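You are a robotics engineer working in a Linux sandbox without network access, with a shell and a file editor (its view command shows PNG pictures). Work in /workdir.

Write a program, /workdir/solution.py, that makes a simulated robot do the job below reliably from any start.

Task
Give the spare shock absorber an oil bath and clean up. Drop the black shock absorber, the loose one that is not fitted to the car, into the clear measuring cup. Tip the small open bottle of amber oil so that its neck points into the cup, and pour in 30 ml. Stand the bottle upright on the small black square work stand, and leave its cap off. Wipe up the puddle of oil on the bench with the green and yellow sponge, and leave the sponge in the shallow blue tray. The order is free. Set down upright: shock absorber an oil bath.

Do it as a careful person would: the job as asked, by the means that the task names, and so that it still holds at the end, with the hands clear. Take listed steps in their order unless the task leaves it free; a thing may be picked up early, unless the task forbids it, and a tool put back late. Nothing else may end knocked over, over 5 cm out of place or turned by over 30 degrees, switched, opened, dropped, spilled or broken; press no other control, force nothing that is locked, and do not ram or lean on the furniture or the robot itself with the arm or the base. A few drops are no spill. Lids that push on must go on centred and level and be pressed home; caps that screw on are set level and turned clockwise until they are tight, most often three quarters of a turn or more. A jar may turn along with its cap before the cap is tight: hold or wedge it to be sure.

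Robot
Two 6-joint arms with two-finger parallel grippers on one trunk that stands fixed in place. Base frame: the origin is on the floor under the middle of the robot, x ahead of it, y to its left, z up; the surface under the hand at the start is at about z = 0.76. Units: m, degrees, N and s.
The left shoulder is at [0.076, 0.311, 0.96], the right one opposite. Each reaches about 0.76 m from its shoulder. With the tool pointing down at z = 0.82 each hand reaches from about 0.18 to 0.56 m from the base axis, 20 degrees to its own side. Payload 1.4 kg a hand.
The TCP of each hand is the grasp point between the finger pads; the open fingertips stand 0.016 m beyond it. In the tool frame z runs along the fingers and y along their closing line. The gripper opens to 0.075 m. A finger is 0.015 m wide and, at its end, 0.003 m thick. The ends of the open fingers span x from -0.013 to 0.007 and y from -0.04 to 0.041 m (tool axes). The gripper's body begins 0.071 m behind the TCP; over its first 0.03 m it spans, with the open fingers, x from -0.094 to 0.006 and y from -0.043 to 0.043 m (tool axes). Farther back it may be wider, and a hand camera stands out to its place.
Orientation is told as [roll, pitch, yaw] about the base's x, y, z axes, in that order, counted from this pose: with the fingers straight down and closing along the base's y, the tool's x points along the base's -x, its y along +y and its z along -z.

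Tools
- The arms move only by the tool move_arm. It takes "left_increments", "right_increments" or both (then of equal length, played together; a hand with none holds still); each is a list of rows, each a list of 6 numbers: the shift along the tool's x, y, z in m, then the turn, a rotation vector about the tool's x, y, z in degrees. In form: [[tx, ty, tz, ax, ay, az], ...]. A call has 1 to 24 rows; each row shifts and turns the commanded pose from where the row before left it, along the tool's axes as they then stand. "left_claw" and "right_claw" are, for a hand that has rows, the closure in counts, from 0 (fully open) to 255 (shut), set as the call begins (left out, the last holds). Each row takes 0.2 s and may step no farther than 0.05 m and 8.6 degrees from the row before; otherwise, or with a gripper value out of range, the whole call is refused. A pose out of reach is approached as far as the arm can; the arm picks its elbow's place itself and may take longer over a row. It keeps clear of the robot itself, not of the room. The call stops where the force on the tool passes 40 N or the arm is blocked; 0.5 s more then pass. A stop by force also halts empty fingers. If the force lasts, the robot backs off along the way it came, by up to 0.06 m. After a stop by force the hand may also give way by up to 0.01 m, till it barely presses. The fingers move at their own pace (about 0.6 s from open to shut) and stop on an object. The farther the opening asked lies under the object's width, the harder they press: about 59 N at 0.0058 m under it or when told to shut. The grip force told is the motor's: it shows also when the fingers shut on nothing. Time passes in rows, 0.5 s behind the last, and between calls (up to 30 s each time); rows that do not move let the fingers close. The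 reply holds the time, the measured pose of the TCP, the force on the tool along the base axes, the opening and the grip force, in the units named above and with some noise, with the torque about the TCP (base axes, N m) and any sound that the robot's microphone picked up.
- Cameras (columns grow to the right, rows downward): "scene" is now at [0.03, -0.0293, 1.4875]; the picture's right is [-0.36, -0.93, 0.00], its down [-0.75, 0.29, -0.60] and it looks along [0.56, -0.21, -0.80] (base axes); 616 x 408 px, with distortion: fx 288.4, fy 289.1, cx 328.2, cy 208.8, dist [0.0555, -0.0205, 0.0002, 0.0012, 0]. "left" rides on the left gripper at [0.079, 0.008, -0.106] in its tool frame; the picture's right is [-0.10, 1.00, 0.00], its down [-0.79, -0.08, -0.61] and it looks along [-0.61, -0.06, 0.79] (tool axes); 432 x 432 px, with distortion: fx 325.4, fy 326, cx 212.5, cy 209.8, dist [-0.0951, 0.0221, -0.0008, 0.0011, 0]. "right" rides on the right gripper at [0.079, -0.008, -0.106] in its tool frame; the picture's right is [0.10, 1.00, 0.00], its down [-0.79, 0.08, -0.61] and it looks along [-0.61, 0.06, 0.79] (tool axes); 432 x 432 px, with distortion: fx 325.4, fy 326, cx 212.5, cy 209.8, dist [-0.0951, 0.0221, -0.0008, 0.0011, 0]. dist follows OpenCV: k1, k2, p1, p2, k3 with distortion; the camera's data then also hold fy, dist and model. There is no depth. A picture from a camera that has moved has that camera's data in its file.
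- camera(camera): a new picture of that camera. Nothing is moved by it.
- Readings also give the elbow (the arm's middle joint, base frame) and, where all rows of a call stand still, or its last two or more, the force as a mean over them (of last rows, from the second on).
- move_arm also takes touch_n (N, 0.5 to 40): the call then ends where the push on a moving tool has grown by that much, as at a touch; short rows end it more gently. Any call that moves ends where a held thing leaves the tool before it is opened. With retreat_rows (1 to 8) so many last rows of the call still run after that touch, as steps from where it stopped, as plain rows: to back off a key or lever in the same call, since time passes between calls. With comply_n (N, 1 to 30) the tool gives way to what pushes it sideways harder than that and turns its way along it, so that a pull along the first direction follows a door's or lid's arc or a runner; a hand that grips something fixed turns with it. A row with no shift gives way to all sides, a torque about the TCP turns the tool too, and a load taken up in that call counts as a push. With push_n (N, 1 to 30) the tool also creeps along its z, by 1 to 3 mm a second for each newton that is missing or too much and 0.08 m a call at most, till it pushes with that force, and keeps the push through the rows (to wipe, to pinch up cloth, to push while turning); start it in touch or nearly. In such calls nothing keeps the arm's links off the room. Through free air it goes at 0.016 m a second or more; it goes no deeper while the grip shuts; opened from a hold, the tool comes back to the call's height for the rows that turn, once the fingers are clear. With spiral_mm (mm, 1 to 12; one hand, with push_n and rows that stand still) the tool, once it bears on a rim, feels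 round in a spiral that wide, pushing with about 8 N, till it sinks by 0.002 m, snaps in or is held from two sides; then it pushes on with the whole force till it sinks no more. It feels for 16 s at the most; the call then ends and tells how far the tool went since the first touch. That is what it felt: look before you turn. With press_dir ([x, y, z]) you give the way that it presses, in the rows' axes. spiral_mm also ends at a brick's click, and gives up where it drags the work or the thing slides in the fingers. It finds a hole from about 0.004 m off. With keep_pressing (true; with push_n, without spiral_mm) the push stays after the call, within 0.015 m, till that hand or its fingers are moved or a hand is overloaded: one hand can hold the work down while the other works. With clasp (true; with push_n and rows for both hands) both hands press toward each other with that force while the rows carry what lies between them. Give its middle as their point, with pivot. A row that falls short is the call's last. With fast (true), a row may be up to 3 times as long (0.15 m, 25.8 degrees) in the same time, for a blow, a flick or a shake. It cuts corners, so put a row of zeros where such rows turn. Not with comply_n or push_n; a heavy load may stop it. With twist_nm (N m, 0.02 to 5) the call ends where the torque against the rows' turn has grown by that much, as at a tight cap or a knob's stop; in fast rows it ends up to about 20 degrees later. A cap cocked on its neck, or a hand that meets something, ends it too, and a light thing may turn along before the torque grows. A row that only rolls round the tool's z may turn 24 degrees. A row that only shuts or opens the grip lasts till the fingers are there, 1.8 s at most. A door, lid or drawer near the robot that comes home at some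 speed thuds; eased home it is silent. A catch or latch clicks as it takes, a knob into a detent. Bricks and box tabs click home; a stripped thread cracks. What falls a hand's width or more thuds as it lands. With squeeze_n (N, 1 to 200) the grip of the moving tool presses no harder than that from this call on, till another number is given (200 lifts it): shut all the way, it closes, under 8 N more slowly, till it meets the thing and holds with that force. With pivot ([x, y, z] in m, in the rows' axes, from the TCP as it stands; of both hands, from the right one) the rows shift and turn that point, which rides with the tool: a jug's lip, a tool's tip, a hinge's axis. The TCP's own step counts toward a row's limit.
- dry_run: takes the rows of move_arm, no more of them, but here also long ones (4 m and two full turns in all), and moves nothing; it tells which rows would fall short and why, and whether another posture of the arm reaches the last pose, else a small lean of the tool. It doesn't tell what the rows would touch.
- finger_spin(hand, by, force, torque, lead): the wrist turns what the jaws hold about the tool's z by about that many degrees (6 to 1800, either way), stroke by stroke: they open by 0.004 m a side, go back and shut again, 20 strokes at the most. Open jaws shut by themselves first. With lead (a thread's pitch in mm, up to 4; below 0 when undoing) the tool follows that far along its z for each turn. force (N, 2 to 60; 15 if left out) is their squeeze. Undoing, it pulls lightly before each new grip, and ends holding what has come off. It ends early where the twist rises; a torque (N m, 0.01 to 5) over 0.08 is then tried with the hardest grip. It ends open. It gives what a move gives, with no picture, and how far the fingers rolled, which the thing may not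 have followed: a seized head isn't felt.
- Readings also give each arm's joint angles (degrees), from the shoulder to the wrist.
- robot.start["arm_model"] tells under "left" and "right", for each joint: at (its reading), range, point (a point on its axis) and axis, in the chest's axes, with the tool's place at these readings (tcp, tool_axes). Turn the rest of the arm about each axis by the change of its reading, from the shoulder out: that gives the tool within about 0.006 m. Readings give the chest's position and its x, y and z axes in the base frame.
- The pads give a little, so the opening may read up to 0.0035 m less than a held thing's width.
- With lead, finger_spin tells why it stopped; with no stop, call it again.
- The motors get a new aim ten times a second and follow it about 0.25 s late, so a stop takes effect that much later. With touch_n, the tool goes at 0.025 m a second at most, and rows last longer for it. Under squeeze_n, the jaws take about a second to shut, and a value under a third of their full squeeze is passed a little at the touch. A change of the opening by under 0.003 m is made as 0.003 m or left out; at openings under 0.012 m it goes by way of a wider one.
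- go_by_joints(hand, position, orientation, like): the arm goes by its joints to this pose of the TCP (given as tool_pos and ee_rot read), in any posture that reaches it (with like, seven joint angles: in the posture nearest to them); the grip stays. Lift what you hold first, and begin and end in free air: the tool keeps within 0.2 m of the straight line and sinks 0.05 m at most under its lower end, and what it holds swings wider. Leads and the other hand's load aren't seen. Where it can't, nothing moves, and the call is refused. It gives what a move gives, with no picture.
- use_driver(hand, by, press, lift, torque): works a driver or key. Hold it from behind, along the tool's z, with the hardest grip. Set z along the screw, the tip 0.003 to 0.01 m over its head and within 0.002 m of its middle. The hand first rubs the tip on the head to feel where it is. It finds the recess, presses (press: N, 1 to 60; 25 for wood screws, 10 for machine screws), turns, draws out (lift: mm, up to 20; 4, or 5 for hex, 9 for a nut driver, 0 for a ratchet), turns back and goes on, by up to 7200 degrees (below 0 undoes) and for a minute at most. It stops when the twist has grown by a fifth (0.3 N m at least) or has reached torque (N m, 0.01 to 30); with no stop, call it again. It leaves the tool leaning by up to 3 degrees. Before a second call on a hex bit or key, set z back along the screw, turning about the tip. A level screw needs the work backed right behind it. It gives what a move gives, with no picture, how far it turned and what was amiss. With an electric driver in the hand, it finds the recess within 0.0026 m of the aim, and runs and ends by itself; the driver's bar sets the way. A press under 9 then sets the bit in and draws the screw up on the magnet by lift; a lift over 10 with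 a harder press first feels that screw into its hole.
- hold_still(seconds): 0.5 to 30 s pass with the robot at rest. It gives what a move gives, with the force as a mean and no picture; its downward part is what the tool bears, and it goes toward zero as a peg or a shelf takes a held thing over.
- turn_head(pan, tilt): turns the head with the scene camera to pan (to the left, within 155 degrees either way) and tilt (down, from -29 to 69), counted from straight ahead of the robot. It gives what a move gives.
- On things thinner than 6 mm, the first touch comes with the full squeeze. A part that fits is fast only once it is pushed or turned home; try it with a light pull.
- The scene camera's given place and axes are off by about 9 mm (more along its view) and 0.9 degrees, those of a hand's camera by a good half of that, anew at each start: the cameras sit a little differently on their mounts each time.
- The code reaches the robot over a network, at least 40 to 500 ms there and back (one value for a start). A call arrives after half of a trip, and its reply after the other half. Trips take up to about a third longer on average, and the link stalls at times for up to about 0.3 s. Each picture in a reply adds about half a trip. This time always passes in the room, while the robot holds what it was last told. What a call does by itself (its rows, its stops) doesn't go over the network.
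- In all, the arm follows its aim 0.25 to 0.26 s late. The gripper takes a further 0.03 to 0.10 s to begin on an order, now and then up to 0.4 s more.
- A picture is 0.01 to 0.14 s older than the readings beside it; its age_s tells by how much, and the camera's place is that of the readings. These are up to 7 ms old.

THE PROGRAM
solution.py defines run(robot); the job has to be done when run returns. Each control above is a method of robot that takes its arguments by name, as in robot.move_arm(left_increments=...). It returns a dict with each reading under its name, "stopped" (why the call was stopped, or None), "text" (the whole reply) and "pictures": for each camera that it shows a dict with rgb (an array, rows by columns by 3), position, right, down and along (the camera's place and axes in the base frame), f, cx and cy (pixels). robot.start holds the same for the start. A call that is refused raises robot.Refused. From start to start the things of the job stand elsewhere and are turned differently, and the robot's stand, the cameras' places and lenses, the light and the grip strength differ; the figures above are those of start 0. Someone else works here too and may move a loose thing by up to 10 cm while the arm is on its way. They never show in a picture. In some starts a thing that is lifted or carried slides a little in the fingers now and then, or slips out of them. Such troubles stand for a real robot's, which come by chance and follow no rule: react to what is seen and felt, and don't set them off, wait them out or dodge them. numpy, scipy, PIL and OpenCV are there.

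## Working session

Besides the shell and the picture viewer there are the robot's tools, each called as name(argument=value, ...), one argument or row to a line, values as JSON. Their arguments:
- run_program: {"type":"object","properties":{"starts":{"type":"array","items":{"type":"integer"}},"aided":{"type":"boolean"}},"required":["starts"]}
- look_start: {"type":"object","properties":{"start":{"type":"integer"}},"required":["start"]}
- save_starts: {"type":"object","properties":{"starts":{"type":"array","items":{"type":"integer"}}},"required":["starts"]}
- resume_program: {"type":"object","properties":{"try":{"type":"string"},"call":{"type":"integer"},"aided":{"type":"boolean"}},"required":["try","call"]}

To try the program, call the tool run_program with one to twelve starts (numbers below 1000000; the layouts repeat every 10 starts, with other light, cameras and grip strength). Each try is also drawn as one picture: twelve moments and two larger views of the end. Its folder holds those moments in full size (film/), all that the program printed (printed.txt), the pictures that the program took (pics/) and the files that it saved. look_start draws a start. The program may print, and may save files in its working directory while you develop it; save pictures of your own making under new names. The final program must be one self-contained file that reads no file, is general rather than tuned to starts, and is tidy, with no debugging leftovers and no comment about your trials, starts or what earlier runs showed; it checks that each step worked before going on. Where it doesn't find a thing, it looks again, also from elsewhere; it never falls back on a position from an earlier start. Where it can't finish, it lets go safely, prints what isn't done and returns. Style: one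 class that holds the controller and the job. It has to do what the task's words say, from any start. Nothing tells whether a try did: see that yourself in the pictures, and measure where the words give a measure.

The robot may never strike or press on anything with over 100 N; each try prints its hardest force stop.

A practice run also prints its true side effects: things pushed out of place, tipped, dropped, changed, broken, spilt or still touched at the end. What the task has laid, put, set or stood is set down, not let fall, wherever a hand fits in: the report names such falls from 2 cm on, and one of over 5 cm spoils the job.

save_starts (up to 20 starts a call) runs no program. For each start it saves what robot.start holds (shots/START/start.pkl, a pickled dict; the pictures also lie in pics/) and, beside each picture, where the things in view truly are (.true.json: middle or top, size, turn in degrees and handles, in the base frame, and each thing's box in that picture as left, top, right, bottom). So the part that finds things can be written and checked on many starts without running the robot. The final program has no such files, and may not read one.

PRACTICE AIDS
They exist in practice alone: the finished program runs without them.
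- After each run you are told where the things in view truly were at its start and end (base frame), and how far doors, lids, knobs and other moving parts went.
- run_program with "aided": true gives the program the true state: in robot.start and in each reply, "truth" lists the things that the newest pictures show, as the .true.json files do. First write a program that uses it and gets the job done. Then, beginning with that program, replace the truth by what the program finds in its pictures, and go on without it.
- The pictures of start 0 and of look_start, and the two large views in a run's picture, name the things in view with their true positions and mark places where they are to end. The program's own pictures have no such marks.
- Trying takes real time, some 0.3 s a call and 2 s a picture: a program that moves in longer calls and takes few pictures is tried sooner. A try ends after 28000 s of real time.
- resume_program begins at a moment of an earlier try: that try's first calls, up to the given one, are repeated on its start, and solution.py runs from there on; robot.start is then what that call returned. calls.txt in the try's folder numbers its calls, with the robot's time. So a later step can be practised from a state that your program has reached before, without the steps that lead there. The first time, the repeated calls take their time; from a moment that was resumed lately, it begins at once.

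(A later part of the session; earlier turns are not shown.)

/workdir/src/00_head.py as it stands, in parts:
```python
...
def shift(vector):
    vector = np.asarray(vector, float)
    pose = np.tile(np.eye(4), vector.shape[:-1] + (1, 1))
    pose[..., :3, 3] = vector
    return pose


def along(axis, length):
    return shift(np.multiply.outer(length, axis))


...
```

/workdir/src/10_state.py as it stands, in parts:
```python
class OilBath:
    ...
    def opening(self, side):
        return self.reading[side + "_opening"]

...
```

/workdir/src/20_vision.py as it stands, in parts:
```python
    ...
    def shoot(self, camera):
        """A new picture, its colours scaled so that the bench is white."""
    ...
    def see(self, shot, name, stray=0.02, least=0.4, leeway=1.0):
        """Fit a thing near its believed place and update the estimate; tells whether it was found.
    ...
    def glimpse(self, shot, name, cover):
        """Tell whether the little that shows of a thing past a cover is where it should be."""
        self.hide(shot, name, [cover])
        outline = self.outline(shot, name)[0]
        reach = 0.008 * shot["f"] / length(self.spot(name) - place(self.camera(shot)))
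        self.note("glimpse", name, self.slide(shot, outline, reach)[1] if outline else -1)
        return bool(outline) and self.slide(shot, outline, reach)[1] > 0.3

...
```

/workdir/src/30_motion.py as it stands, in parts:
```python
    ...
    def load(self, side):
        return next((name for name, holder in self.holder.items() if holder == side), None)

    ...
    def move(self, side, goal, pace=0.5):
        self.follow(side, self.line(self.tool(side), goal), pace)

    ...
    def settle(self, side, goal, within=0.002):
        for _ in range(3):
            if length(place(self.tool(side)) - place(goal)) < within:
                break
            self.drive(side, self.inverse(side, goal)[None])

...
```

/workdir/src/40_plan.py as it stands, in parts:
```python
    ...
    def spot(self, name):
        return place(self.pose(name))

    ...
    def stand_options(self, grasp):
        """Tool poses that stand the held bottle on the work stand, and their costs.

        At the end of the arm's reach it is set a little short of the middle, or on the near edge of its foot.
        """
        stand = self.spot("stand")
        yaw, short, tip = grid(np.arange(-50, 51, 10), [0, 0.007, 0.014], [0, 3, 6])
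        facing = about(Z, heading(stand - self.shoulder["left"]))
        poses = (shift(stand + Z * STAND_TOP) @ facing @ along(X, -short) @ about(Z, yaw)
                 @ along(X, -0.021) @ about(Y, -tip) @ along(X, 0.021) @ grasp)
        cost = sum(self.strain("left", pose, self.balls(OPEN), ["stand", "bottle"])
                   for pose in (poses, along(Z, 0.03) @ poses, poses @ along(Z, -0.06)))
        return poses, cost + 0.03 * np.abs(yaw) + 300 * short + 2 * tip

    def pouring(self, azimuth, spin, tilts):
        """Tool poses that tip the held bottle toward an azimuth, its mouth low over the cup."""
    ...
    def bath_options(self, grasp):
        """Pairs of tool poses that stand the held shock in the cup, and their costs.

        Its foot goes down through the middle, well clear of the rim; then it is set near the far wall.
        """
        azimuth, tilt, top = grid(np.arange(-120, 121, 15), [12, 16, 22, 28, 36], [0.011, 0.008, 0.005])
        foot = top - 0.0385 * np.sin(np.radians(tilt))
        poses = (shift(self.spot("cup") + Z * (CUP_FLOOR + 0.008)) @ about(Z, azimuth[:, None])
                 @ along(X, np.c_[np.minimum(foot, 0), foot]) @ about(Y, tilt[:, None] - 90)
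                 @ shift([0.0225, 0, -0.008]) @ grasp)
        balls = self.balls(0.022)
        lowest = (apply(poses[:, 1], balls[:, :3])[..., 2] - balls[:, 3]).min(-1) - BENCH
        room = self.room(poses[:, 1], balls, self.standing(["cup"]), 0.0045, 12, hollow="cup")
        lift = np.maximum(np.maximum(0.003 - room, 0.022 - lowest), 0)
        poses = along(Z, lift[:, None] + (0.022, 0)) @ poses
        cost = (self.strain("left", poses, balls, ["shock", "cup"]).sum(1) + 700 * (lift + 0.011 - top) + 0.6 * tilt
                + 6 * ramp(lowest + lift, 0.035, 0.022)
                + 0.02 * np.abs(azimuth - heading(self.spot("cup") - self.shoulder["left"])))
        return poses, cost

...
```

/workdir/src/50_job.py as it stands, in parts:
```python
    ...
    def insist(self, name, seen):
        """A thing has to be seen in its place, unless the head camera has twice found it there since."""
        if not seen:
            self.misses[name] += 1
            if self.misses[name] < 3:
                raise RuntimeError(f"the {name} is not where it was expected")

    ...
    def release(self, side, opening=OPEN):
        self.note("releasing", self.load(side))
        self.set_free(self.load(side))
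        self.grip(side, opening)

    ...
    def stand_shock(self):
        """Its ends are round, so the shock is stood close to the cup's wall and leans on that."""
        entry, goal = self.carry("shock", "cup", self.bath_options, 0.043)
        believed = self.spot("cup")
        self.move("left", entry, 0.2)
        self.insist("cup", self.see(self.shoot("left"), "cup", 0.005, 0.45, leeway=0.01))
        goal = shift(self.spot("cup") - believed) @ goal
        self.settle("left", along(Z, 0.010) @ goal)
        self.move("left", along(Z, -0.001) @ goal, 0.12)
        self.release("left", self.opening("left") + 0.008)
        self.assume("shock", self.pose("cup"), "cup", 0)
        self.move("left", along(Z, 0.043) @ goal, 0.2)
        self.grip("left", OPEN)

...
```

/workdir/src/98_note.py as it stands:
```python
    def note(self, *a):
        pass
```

View /workdir/tmp/a.png

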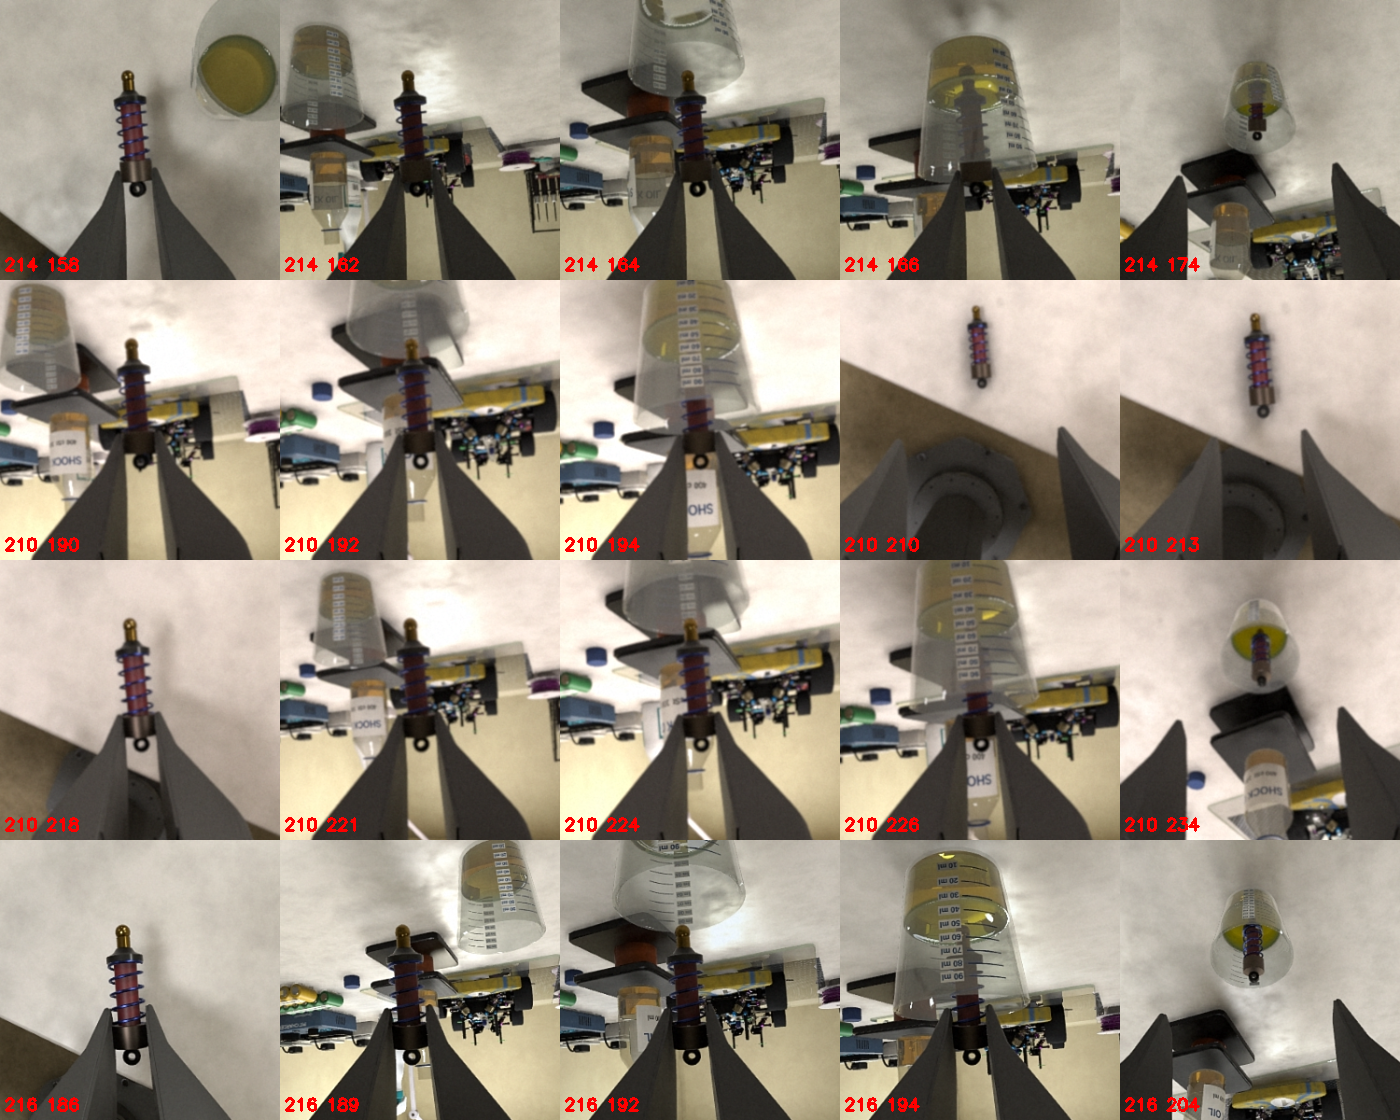

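```bash
cd /workdir && cat tmp/shk.py | head -40; python tmp/shk.py 035 2>&1 | tail -40 | cut -c1-170
```

```text
"""shk.py RUNPREFIX... : shock centre (mm, from the cup's foot) before release, after, at the end; cup nudge"""
import pickle,sys,glob,numpy as np
np.set_printoptions(precision=1,suppress=True)
for pre in sys.argv[1:]:
  for d in sorted(glob.glob(f'/workdir/runs/{pre}*')):
    try: L=pickle.load(open(d+'/log.pkl','rb'))
    except Exception: continue
    seq=[e for e in L['log'] if e[0]=='sent' and e[1]=='left']
    held=[i for i,e in enumerate(seq) if e[4]=='shock']
    if not held: continue
    out=[]; k=held[-1]
    for e in (seq[k],seq[min(k+1,len(seq)-1)],seq[-1]):
        s,c=e[5]['shock absorber'],e[5]['measuring cup']
        out.append('%s t%s top%.0f'%((1000*(np.array(s['centre'])-c['centre']+[0,0,.03])).round().astype(int),s.get('tilt'),1000*(s['foot_top_z'][1]-.76)))
    c0=np.array(seq[max(k-5,0)][5]['measuring cup']['centre'])
    nud=max(1000*np.linalg.norm(np.array(e[5]['measuring cup']['centre'])-c0) for e in seq[k-5:]); ct=max(e[5]['measuring cup']['tilt'] for e in seq[k-5:])
    print(d.split('/')[-1],' | '.join(out),'cup nudge %.0f tilt %d'%(nud,ct),'regrasps',open(d+'/out.txt').read().count('  rest '))
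035_start192 [ 8  1 34] t74 top66 | [10  0 34] t72 top66 | [10  0 34] t72 top66 cup nudge 2 tilt 0 regrasps 1
035_start195 [ 7 -3 34] t78 top66 | [10 -1 33] t70 top65 | [11 -1 33] t70 top65 cup nudge 2 tilt 0 regrasps 0
035_start196 [11 -4 34] t81 top66 | [12 -5 34] t79 top66 | [12 -4 34] t79 top66 cup nudge 5 tilt 0 regrasps 1
035_start199 [ 4  0 34] t78 top67 | [ 2  0 28] t49 top57 | [ 2  0 28] t49 top57 cup nudge 9 tilt 0 regrasps 1
```

```bash
cd /workdir && cat > tmp/shk2.py <<'EOF'
"""shk2.py RUN...: true shock axis in the cup at each call of the insertion (mm along the hand's heading)"""
import pickle,sys,glob,numpy as np
for pre in sys.argv[1:]:
  for d in sorted(glob.glob(f'/workdir/runs/{pre}*')):
    L=pickle.load(open(d+'/log.pkl','rb'))
    seq=[e for e in L['log'] if e[0]=='sent' and e[1]=='left']
    held=[i for i,e in enumerate(seq) if e[4]=='shock']
    if not held: continue
    k=held[-1]; print(d.split('/')[-1]); c0=None
    for i in range(k-6,k+3):
        e=seq[i]; s,c=e[5]['shock absorber'],e[5]['measuring cup']
        if s['centre'][2]>.85: continue
        z=e[2][-1][:3,2]; u=z[:2]/np.linalg.norm(z[:2]); v=np.array([-u[1],u[0]])
        if c0 is None: c0=np.array(c['centre'][:2])
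        r=1000*(np.array(s['centre'][:2])-c['centre'][:2]); cm=1000*(c['centre'][:2]-c0)
        print('   rows %2d %s centre %3.0f %3.0f foot z %3.0f tilt %d yaw %4.0f | cup %2.0f %2.0f t%d | open %.1f pitch %.0f F %s'%(len(e[2]),'held' if e[4] else 'free',r@u,r@v,1000*(s['foot_top_z'][0]-.76),s['tilt'],(s['yaw']-np.degrees(np.arctan2(u[1],u[0]))+90)%180-90,cm@u,cm@v,c['tilt'],1000*e[3]['left_opening'],e[3]['left_ee_rot'][1],e[3]['left_contact_force']))
EOF
python tmp/shk2.py 035_start199 035_start196 034_start199 036_start196
```

```text
035_start199
   rows  8 held centre   4   0 foot z  18 tilt 77 yaw   33 | cup  0  0 t0 | open 15.1 pitch -48 F [-1.6, 0.1, 1.5]
   rows  2 held centre   7   2 foot z   5 tilt 77 yaw   32 | cup  0  0 t0 | open 15.1 pitch -48 F [0.8, 0.8, 1.8]
   rows  2 held centre  10   3 foot z   6 tilt 78 yaw   33 | cup  0  0 t0 | open 15.1 pitch -48 F [5.0, -2.3, -2.4]
   rows  2 held centre   4   1 foot z   3 tilt 77 yaw   30 | cup  0  0 t0 | open 15.1 pitch -47 F [3.4, -1.0, -2.8]
   rows  5 held centre   4   1 foot z   2 tilt 78 yaw   35 | cup  9 -1 t0 | open 15.1 pitch -49 F [0.5, 0.6, 3.4]
   rows  1 free centre   2   1 foot z  -1 tilt 49 yaw    9 | cup  9 -1 t0 | open 23.1 pitch -49 F [0.8, -0.2, 3.1]
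   rows  8 free centre   2   0 foot z  -1 tilt 49 yaw    8 | cup  9 -1 t0 | open 23.1 pitch -48 F [0.0, -0.1, -2.6]
035_start196
   rows  6 held centre -147 -99 foot z  31 tilt 33 yaw   11 | cup  0  0 t0 | open 15.1 pitch 30 F [-0.2, 0.2, -1.5]
   rows  8 held centre   9  -1 foot z  24 tilt 81 yaw   51 | cup  0  0 t0 | open 15.1 pitch -49 F [0.2, 0.2, 2.1]
   rows  2 held centre  11   0 foot z   8 tilt 81 yaw   47 | cup  0  0 t0 | open 15.1 pitch -49 F [-3.0, 1.3, 0.8]
   rows  5 held centre  12  -1 foot z   3 tilt 81 yaw   50 | cup  3  1 t0 | open 15.1 pitch -50 F [-1.8, -0.3, 2.2]
   rows  1 free centre  13  -1 foot z   3 tilt 79 yaw   38 | cup  5  0 t0 | open 23.0 pitch -50 F [-1.8, -0.3, 2.3]
   rows  8 free centre  13  -0 foot z   3 tilt 79 yaw   39 | cup  5  0 t0 | open 23.0 pitch -49 F [-0.4, 0.0, -2.8]
034_start199
   rows  8 held centre   3   1 foot z  16 tilt 77 yaw   32 | cup  0  0 t0 | open 15.1 pitch -47 F [0.6, -0.3, 1.4]
   rows  2 held centre   4   0 foot z   2 tilt 77 yaw   29 | cup  0  0 t0 | open 15.1 pitch -47 F [0.4, 0.1, 0.7]
   rows  2 held centre   5  -1 foot z   4 tilt 77 yaw   30 | cup  0  0 t0 | open 15.1 pitch -47 F [-0.2, 1.1, -2.0]
   rows  2 held centre   7  -0 foot z   8 tilt 77 yaw   30 | cup  0  0 t0 | open 15.1 pitch -48 F [7.4, -1.1, -3.3]
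   rows  5 held centre   7  -1 foot z   2 tilt 78 yaw   32 | cup  4  0 t0 | open 15.1 pitch -49 F [-0.7, -0.8, 3.3]
   rows  1 free centre  10  -2 foot z   1 tilt 71 yaw   17 | cup  4 -1 t0 | open 23.1 pitch -48 F [-1.0, -0.3, 2.8]
   rows  9 free centre  10  -1 foot z   1 tilt 71 yaw   16 | cup  3 -1 t0 | open 23.1 pitch -48 F [-0.1, 0.7, -2.3]
036_start196
   rows  2 held centre   5   2 foot z  57 tilt 79 yaw   38 | cup  0  0 t0 | open 15.1 pitch -48 F [2.5, 0.1, -1.6]
   rows  8 held centre   2   2 foot z  13 tilt 78 yaw   35 | cup  0  0 t0 | open 15.1 pitch -47 F [-0.2, 0.9, 1.3]
   rows  2 held centre   4   1 foot z   2 tilt 77 yaw   34 | cup  1  0 t0 | open 15.1 pitch -48 F [-0.9, 0.3, 2.6]
   rows  2 held centre   4   1 foot z   2 tilt 77 yaw   34 | cup  1  0 t0 | open 15.1 pitch -48 F [2.5, -0.5, -0.1]
   rows  2 held centre   3  -0 foot z   2 tilt 77 yaw   34 | cup  1  0 t0 | open 15.1 pitch -48 F [3.4, 0.4, -2.8]
   rows  5 held centre   5   0 foot z   2 tilt 78 yaw   36 | cup  5  0 t0 | open 15.1 pitch -49 F [-2.1, 0.7, 4.2]
   rows  1 free centre   9  -0 foot z   1 tilt 70 yaw   20 | cup  5  0 t0 | open 23.0 pitch -49 F [-2.0, 0.0, 4.1]
   rows  9 free centre   9  -0 foot z   1 tilt 69 yaw   20 | cup  5  0 t0 | open 23.0 pitch -48 F [0.0, 0.7, -2.0]
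```

```bash
cd /workdir && python - <<'EOF'
p='src/50_job.py'; s=open(p).read()
old=s[s.index('        self.insist("cup", self.see(self.shoot("left")'):s.index('        self.release("left", self.opening("left") + 0.008)')]
new='''        shot = self.shoot("left")
        self.insist("cup", self.see(shot, "cup", 0.005, 0.45, leeway=0.01) or self.glimpse(shot, "cup", "shock"))
        goal = shift(self.spot("cup") - believed) @ goal
        self.settle("left", along(Z, 0.020) @ goal)
        self.move("left", along(Z, -0.001) @ goal, 0.12)
'''
open(p,'w').write(s.replace(old,new))
p='src/40_plan.py'; s=open(p).read()
s=s.replace("[0.011, 0.008, 0.005])","[0.014, 0.011, 0.008, 0.005])").replace("(lift + 0.011 - top)","(lift + 0.014 - top)")
s=s.replace("        return poses, cost\n\n    def plan_sponge","        self.note(\"bath\", *(a[np.argmin(cost)] for a in (azimuth, tilt, top, lift)))\n        return poses, cost\n\n    def plan_sponge")
open(p,'w').write(s)
EOF
./build.sh
```

```text
1569 solution.py
```

run_program(
  starts=[212,214,210,199,196,195],
  aided=true,
)

```text
start 212: the program ran to its end; ended at 395 s after 190 calls; force stops 0; side effects: none; picture: runs/046_start212/film.png
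truly, at the start (base frame, m): shock absorber middle [0.506, 0.197, 0.768], turned -7.0 degrees; measuring cup middle [0.558, 0.275, 0.79], turned 0.0 degrees; shock oil bottle middle [0.575, -0.028, 0.814], turned 178.0 degrees; car work stand top [0.67, 0.1, 0.81], turned 180.0 degrees; sponge middle [0.421, -0.134, 0.776]; parts tray middle [0.549, -0.167, 0.77], turned -51.0 degrees; motor wire middle [0.701, -0.412, 0.762], turned -80.0 degrees; battery pack middle [0.705, -0.17, 0.771], turned -94.0 degrees; motor wire middle [0.736, -0.412, 0.762], turned -90.0 degrees; battery pack middle [0.775, -0.16, 0.771], turned -87.0 degrees; electric motor middle [0.805, -0.32, 0.787], turned -90.0 degrees; electric motor middle [0.805, -0.38, 0.787], turned -90.0 degrees; oil bottle cap middle [0.71, -0.02, 0.768], turned -90.0 degrees
truly, at the end (base frame, m): shock absorber middle [0.569, 0.274, 0.794], turned -158.0 degrees; measuring cup middle [0.559, 0.275, 0.79], turned 0.0 degrees; shock oil bottle middle [0.666, 0.1, 0.864], turned -157.0 degrees; car work stand top [0.67, 0.1, 0.81], turned -180.0 degrees; sponge middle [0.547, -0.162, 0.78]; parts tray middle [0.547, -0.162, 0.77], turned -53.0 degrees
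truly, parts that move: front left car wheel turns from 0 (shut) to 360 (open) degrees: -0 at the start, -0 to -0 on the way, -0 at the end; front suspension arm turns from 0 (shut) to 6 (open) degrees: -0 at the start, -0 to -0 on the way, -0 at the end; front suspension arm turns from 0 (shut) to 6 (open) degrees: -0 at the start, -0 to -0 on the way, -0 at the end; front right car wheel turns from 0 (shut) to 360 (open) degrees: -0 at the start, -0 to -0 on the way, -0 at the end; right steering hub turns from -18 (shut) to 18 (open) degrees: -0 at the start, -0 to -0 on the way, -0 at the end; left steering hub turns from -18 (shut) to 18 (open) degrees: -0 at the start, -0 to -0 on the way, -0 at the end; charger mode dial turns from 0 (shut) to 120 (open) degrees: 0 at the start, 0 to 0 on the way, 0 at the end; front suspension arm turns from 0 (shut) to 6 (open) degrees: -0 at the start, -0 to -0 on the way, -0 at the end
pour: the bottle slipped from the fingers
bathe_shock: the shock is not where it was expected
The cup was last measured at 30.1 ml of oil.

start 214: the program ran to its end; ended at 259 s after 152 calls; force stops 0; side effects: none; picture: runs/046_start214/film.png
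truly, at the start (base frame, m): shock absorber middle [0.467, 0.166, 0.768], turned 20.0 degrees; measuring cup middle [0.585, 0.138, 0.79], turned -154.0 degrees; shock oil bottle middle [0.64, -0.057, 0.814], turned -15.0 degrees; car work stand top [0.72, 0.05, 0.81], turned 180.0 degrees; sponge middle [0.466, -0.14, 0.776]; parts tray middle [0.621, -0.187, 0.77], turned 110.0 degrees
truly, at the end (base frame, m): shock absorber middle [0.596, 0.134, 0.793], turned 138.0 degrees; measuring cup middle [0.587, 0.137, 0.79], turned -154.0 degrees; shock oil bottle middle [0.707, 0.055, 0.864], turned 14.0 degrees; car work stand top [0.72, 0.05, 0.81], turned 180.0 degrees; sponge middle [0.619, -0.198, 0.78]; parts tray middle [0.617, -0.198, 0.77], turned 111.0 degrees
truly, parts that move: front left car wheel turns from 0 (shut) to 360 (open) degrees: -0 at the start, -0 to -0 on the way, -0 at the end; front suspension arm turns from 0 (shut) to 6 (open) degrees: -0 at the start, -0 to -0 on the way, -0 at the end; front suspension arm turns from 0 (shut) to 6 (open) degrees: -0 at the start, -0 to -0 on the way, -0 at the end; front right car wheel turns from 0 (shut) to 360 (open) degrees: -0 at the start, -0 to -0 on the way, -0 at the end; right steering hub turns from -18 (shut) to 18 (open) degrees: -0 at the start, -0 to -0 on the way, -0 at the end; left steering hub turns from -18 (shut) to 18 (open) degrees: -0 at the start, -0 to -0 on the way, -0 at the end; charger mode dial turns from 0 (shut) to 120 (open) degrees: 0 at the start, 0 to 0 on the way, 0 at the end; motor shaft turns from 0 (shut) to 360 (open) degrees: 0 at the start, 0 to 0 on the way, 0 at the end
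bathe_shock: the shock is not where it was expected
The cup was last measured at 29.2 ml of oil.

start 210: the program ran to its end; ended at 272 s after 164 calls; force stops 0; side effects: none; picture: runs/046_start210/film.png
truly, at the start (base frame, m): shock absorber middle [0.368, 0.114, 0.768], turned 28.0 degrees; measuring cup middle [0.504, 0.145, 0.79], turned 62.0 degrees; shock oil bottle middle [0.584, -0.058, 0.814], turned -125.0 degrees; car work stand top [0.62, 0.1, 0.81], turned 180.0 degrees; sponge middle [0.422, -0.133, 0.776]; parts tray middle [0.564, -0.188, 0.77], turned 76.0 degrees; motor wire middle [0.651, -0.412, 0.762], turned -80.0 degrees; battery pack middle [0.655, -0.17, 0.771], turned -94.0 degrees; solder reel middle [0.665, -0.506, 0.772], turned -90.0 degrees; electric motor middle [0.755, -0.32, 0.787], turned -90.0 degrees; battery pack middle [0.725, -0.16, 0.771], turned -87.0 degrees; electric motor middle [0.755, -0.38, 0.787], turned -90.0 degrees; oil bottle cap middle [0.66, -0.02, 0.768], turned -90.0 degrees; charger mode dial middle [0.831, -0.235, 0.81], turned to 0.0 degrees (shut 0.0, open 120.0); car work stand middle [0.62, 0.1, 0.785], turned -90.0 degrees; soldering iron middle [0.75, -0.538, 0.794], turned -90.0 degrees
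truly, at the end (base frame, m): shock absorber middle [0.518, 0.14, 0.793], turned -175.0 degrees; measuring cup middle [0.509, 0.143, 0.79], turned 62.0 degrees; shock oil bottle middle [0.621, 0.1, 0.864], turned -79.0 degrees; car work stand top [0.62, 0.1, 0.81], turned 180.0 degrees; sponge middle [0.563, -0.197, 0.78]; parts tray middle [0.562, -0.196, 0.77], turned 77.0 degrees
truly, parts that move: charger mode dial turns from 0 (shut) to 120 (open) degrees: 0 at the start, 0 to 0 on the way, 0 at the end; front left car wheel turns from 0 (shut) to 360 (open) degrees: -0 at the start, -0 to -0 on the way, -0 at the end; front suspension arm turns from 0 (shut) to 6 (open) degrees: -0 at the start, -0 to -0 on the way, -0 at the end; front suspension arm turns from 0 (shut) to 6 (open) degrees: -0 at the start, -0 to -0 on the way, -0 at the end; front right car wheel turns from 0 (shut) to 360 (open) degrees: -0 at the start, -0 to -0 on the way, -0 at the end; right steering hub turns from -18 (shut) to 18 (open) degrees: -0 at the start, -0 to -0 on the way, -0 at the end; left steering hub turns from -18 (shut) to 18 (open) degrees: -0 at the start, -0 to -0 on the way, -0 at the end; charger start key slides from 0 (shut) to 2 (open) mm: -0 at the start, -0 to -0 on the way, -0 at the end
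The cup was last measured at 30.2 ml of oil.

start 199: the program ran to its end; ended at 362 s after 171 calls; force stops 0; side effects: none; picture: runs/046_start199/film.png
truly, at the start (base frame, m): shock absorber middle [0.436, 0.103, 0.768], turned -36.0 degrees; measuring cup middle [0.537, 0.173, 0.79], turned 72.0 degrees; shock oil bottle middle [0.635, -0.054, 0.814], turned -162.0 degrees; car work stand top [0.67, 0.05, 0.81], turned 180.0 degrees; sponge middle [0.426, -0.165, 0.776]; parts tray middle [0.592, -0.305, 0.77], turned 67.0 degrees
truly, at the end (base frame, m): shock absorber middle [0.55, 0.168, 0.793], turned -172.0 degrees; measuring cup middle [0.541, 0.172, 0.79], turned 72.0 degrees; shock oil bottle middle [0.669, 0.05, 0.864], turned 176.0 degrees; car work stand top [0.67, 0.05, 0.81], turned 180.0 degrees; sponge middle [0.59, -0.313, 0.78]; parts tray middle [0.589, -0.312, 0.77], turned 67.0 degrees
truly, parts that move: front left car wheel turns from 0 (shut) to 360 (open) degrees: -0 at the start, -0 to -0 on the way, -0 at the end; front suspension arm turns from 0 (shut) to 6 (open) degrees: -0 at the start, -0 to -0 on the way, -0 at the end; front suspension arm turns from 0 (shut) to 6 (open) degrees: -0 at the start, -0 to -0 on the way, -0 at the end; front right car wheel turns from 0 (shut) to 360 (open) degrees: -0 at the start, -0 to -0 on the way, -0 at the end; right steering hub turns from -18 (shut) to 18 (open) degrees: -0 at the start, -0 to -0 on the way, -0 at the end; kitchen scale tare button slides from 0 (shut) to 2 (open) mm: -0 at the start, -0 to -0 on the way, -0 at the end; left steering hub turns from -18 (shut) to 18 (open) degrees: -0 at the start, -0 to -0 on the way, -0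 at the end; charger mode dial turns from 0 (shut) to 120 (open) degrees: 0 at the start, 0 to 0 on the way, 0 at the end
The cup was last measured at 29.0 ml of oil.

start 196: the program ran to its end; ended at 300 s after 172 calls; force stops 0; side effects: none; picture: runs/046_start196/film.png
truly, at the start (base frame, m): shock absorber middle [0.466, 0.08, 0.768], turned -9.0 degrees; measuring cup middle [0.569, 0.163, 0.79], turned 62.0 degrees; shock oil bottle middle [0.652, -0.041, 0.814], turned 143.0 degrees; car work stand top [0.72, 0.05, 0.81], turned 180.0 degrees; sponge middle [0.482, -0.202, 0.776]; parts tray middle [0.653, -0.199, 0.77], turned 38.0 degrees
truly, at the end (base frame, m): shock absorber middle [0.583, 0.159, 0.793], turned -170.0 degrees; measuring cup middle [0.574, 0.161, 0.79], turned 64.0 degrees; shock oil bottle middle [0.719, 0.049, 0.864], turned 166.0 degrees; car work stand top [0.72, 0.05, 0.81], turned 180.0 degrees; sponge middle [0.651, -0.206, 0.78]; parts tray middle [0.65, -0.205, 0.77], turned 40.0 degrees
truly, parts that move: front left car wheel turns from 0 (shut) to 360 (open) degrees: -0 at the start, -0 to -0 on the way, -0 at the end; front suspension arm turns from 0 (shut) to 6 (open) degrees: -0 at the start, -0 to -0 on the way, -0 at the end; left steering hub turns from -18 (shut) to 18 (open) degrees: -0 at the start, -0 to -0 on the way, -0 at the end; front suspension arm turns from 0 (shut) to 6 (open) degrees: -0 at the start, -0 to -0 on the way, -0 at the end; right steering hub turns from -18 (shut) to 18 (open) degrees: -0 at the start, -0 to -0 on the way, -0 at the end; front right car wheel turns from 0 (shut) to 360 (open) degrees: -0 at the start, -0 to -0 on the way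, -0 at the end; kitchen scale tare button slides from 0 (shut) to 2 (open) mm: -0 at the start, -0 to -0 on the way, -0 at the end; charger mode dial turns from 0 (shut) to 120 (open) degrees: 0 at the start, 0 to 0 on the way, 0 at the end
The cup was last measured at 29.3 ml of oil.

start 195: the program ran to its end; ended at 268 s after 152 calls; force stops 0; side effects: none; picture: runs/046_start195/film.png
truly, at the start (base frame, m): shock absorber middle [0.473, 0.273, 0.768], turned -126.0 degrees; measuring cup middle [0.614, 0.314, 0.79], turned 127.0 degrees; shock oil bottle middle [0.655, 0.027, 0.814], turned -92.0 degrees; car work stand top [0.72, 0.15, 0.81], turned 180.0 degrees; sponge middle [0.547, -0.027, 0.776]; parts tray middle [0.632, -0.148, 0.77], turned 164.0 degrees; solder reel middle [0.765, -0.456, 0.772], turned -90.0 degrees; battery pack middle [0.755, -0.12, 0.771], turned -94.0 degrees
truly, at the end (base frame, m): shock absorber middle [0.629, 0.315, 0.794], turned 19.0 degrees; measuring cup middle [0.617, 0.315, 0.79], turned 124.0 degrees; shock oil bottle middle [0.722, 0.149, 0.864], turned -80.0 degrees; car work stand top [0.72, 0.15, 0.81], turned 180.0 degrees; sponge middle [0.634, -0.141, 0.78]; parts tray middle [0.633, -0.143, 0.77], turned 163.0 degrees
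truly, parts that move: front left car wheel turns from 0 (shut) to 360 (open) degrees: -0 at the start, -0 to -0 on the way, -0 at the end; left steering hub turns from -18 (shut) to 18 (open) degrees: -0 at the start, -0 to -0 on the way, -0 at the end; front suspension arm turns from 0 (shut) to 6 (open) degrees: -0 at the start, -0 to -0 on the way, -0 at the end; front suspension arm turns from 0 (shut) to 6 (open) degrees: -0 at the start, -0 to -0 on the way, -0 at the end; right steering hub turns from -18 (shut) to 18 (open) degrees: -0 at the start, -0 to -0 on the way, -0 at the end; front right car wheel turns from 0 (shut) to 360 (open) degrees: -0 at the start, -0 to -0 on the way, -0 at the end; charger mode dial turns from 0 (shut) to 120 (open) degrees: 0 at the start, 0 to 0 on the way, 0 at the end; front suspension arm turns from 0 (shut) to 6 (open) degrees: -0 at the start, -0 to -0 on the way, -0 at the end
The cup was last measured at 30.0 ml of oil.
```

```bash
cd /workdir && python tmp/shk.py 041; for d in runs/041*; do grep "  bath " $d/out.txt | tail -1; done; python tmp/shk2.py 041 | grep -v "rows  [689] free" | cut -c1-82
```

```text
grep: runs/041*/out.txt: No such file or directory
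```

```bash
cd /workdir; python tmp/shk.py 046; for d in runs/046*; do grep "  bath " $d/out.txt | tail -1; done; python tmp/shk2.py 046 | grep -E "start|rows +(1[0-9]|[3-9]) held" | cut -c1-82
```

```text
046_start195 [10  1 34] t78 top67 | [12  0 34] t74 top66 | [12  0 34] t74 top66 cup nudge 3 tilt 0 regrasps 0
046_start196 [ 7 -3 34] t74 top67 | [ 9 -2 33] t72 top67 | [ 9 -2 33] t72 top66 cup nudge 5 tilt 0 regrasps 1
046_start199 [ 4 -2 34] t78 top67 | [ 9 -4 33] t69 top65 | [ 9 -4 33] t69 top65 cup nudge 4 tilt 0 regrasps 1
046_start210 [ 5 -2 34] t78 top67 | [ 9 -3 33] t71 top66 | [ 9 -3 33] t70 top66 cup nudge 5 tilt 0 regrasps 1
046_start212 [ 7  0 34] t79 top67 | [10 -1 34] t72 top66 | [10 -1 34] t72 top66 cup nudge 1 tilt 0 regrasps 1
046_start214 [ 7 -2 34] t104 top67 | [ 9 -3 33] t109 top66 | [ 9 -3 33] t109 top66 cup nudge 2 tilt 0 regrasps 0
  bath 0.0 12.0 0.011 0.0
  bath -15.0 12.0 0.011 0.0
  bath -15.0 12.0 0.011 0.0
  bath -15.0 12.0 0.011 0.0
  bath 0.0 12.0 0.011 0.0
  bath -15.0 12.0 0.011 0.0
046_start195
   rows  8 held centre   4  -0 foot z  23 tilt 78 yaw   30 | cup  0  0 t0 | open 1
   rows  7 held centre  10   1 foot z   2 tilt 78 yaw   30 | cup  0  0 t0 | open 1
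046_start196
   rows  9 held centre   0   0 foot z   8 tilt 80 yaw   33 | cup  0  0 t0 | open 1
   rows  7 held centre   8  -1 foot z   1 tilt 74 yaw   24 | cup  4  0 t0 | open 1
046_start199
   rows  8 held centre   3  -0 foot z  18 tilt 77 yaw   34 | cup  0  0 t0 | open 1
   rows  7 held centre   4  -1 foot z   2 tilt 78 yaw   35 | cup  4  0 t0 | open 1
046_start210
   rows  8 held centre   5   1 foot z  20 tilt 78 yaw   29 | cup  0  0 t0 | open 1
   rows  7 held centre   5  -1 foot z   2 tilt 78 yaw   31 | cup  5 -1 t0 | open 1
046_start212
   rows  9 held centre   4   1 foot z  19 tilt 79 yaw   33 | cup  0  0 t0 | open 1
   rows  7 held centre   7  -0 foot z   2 tilt 79 yaw   34 | cup  0  0 t0 | open 1
046_start214
   rows  6 held centre -96  16 foot z  38 tilt 179 yaw    9 | cup  0  0 t0 | open 
   rows  8 held centre   2  -1 foot z  19 tilt 102 yaw  -46 | cup  0  0 t0 | open 
   rows  7 held centre   7  -1 foot z   2 tilt 104 yaw  -40 | cup  1 -1 t0 | open 
```

```bash
cd /workdir && grep -n "azimuth, tilt, top" tmp/src_v3/40_plan.py; python tmp/shk.py 032 034 036 | cut -c1-75
```

```text
204:        azimuth, tilt, top = grid(np.arange(-120, 121, 15), [8, 14, 20, 28, 36], [0.011, 0.008, 0.005])
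032_start183 [ 9  0 33] t69 top65 | [10 -1 33] t65 top64 | [ 4  1 28] t48 t
032_start186 [10 -3 35] t83 top67 | [13 -4 34] t78 top67 | [12 -4 34] t78 t
034_start192 [ 9 -2 34] t79 top67 | [12  2 34] t74 top67 | [11  5 33] t75 t
034_start193 [ 9 -1 34] t78 top67 | [11 -2 34] t73 top66 | [11 -2 34] t73 t
034_start199 [ 6 -3 34] t78 top67 | [ 9 -4 34] t71 top66 | [ 9 -4 34] t71 t
036_start191 [10 -3 34] t75 top67 | [11 -3 34] t74 top66 | [11 -3 34] t74 t
036_start195 [ 8 -1 34] t79 top67 | [11  0 34] t73 top66 | [12  0 34] t73 t
036_start196 [ 5 -1 34] t78 top67 | [ 9 -3 33] t70 top66 | [ 9 -3 33] t69 t
```

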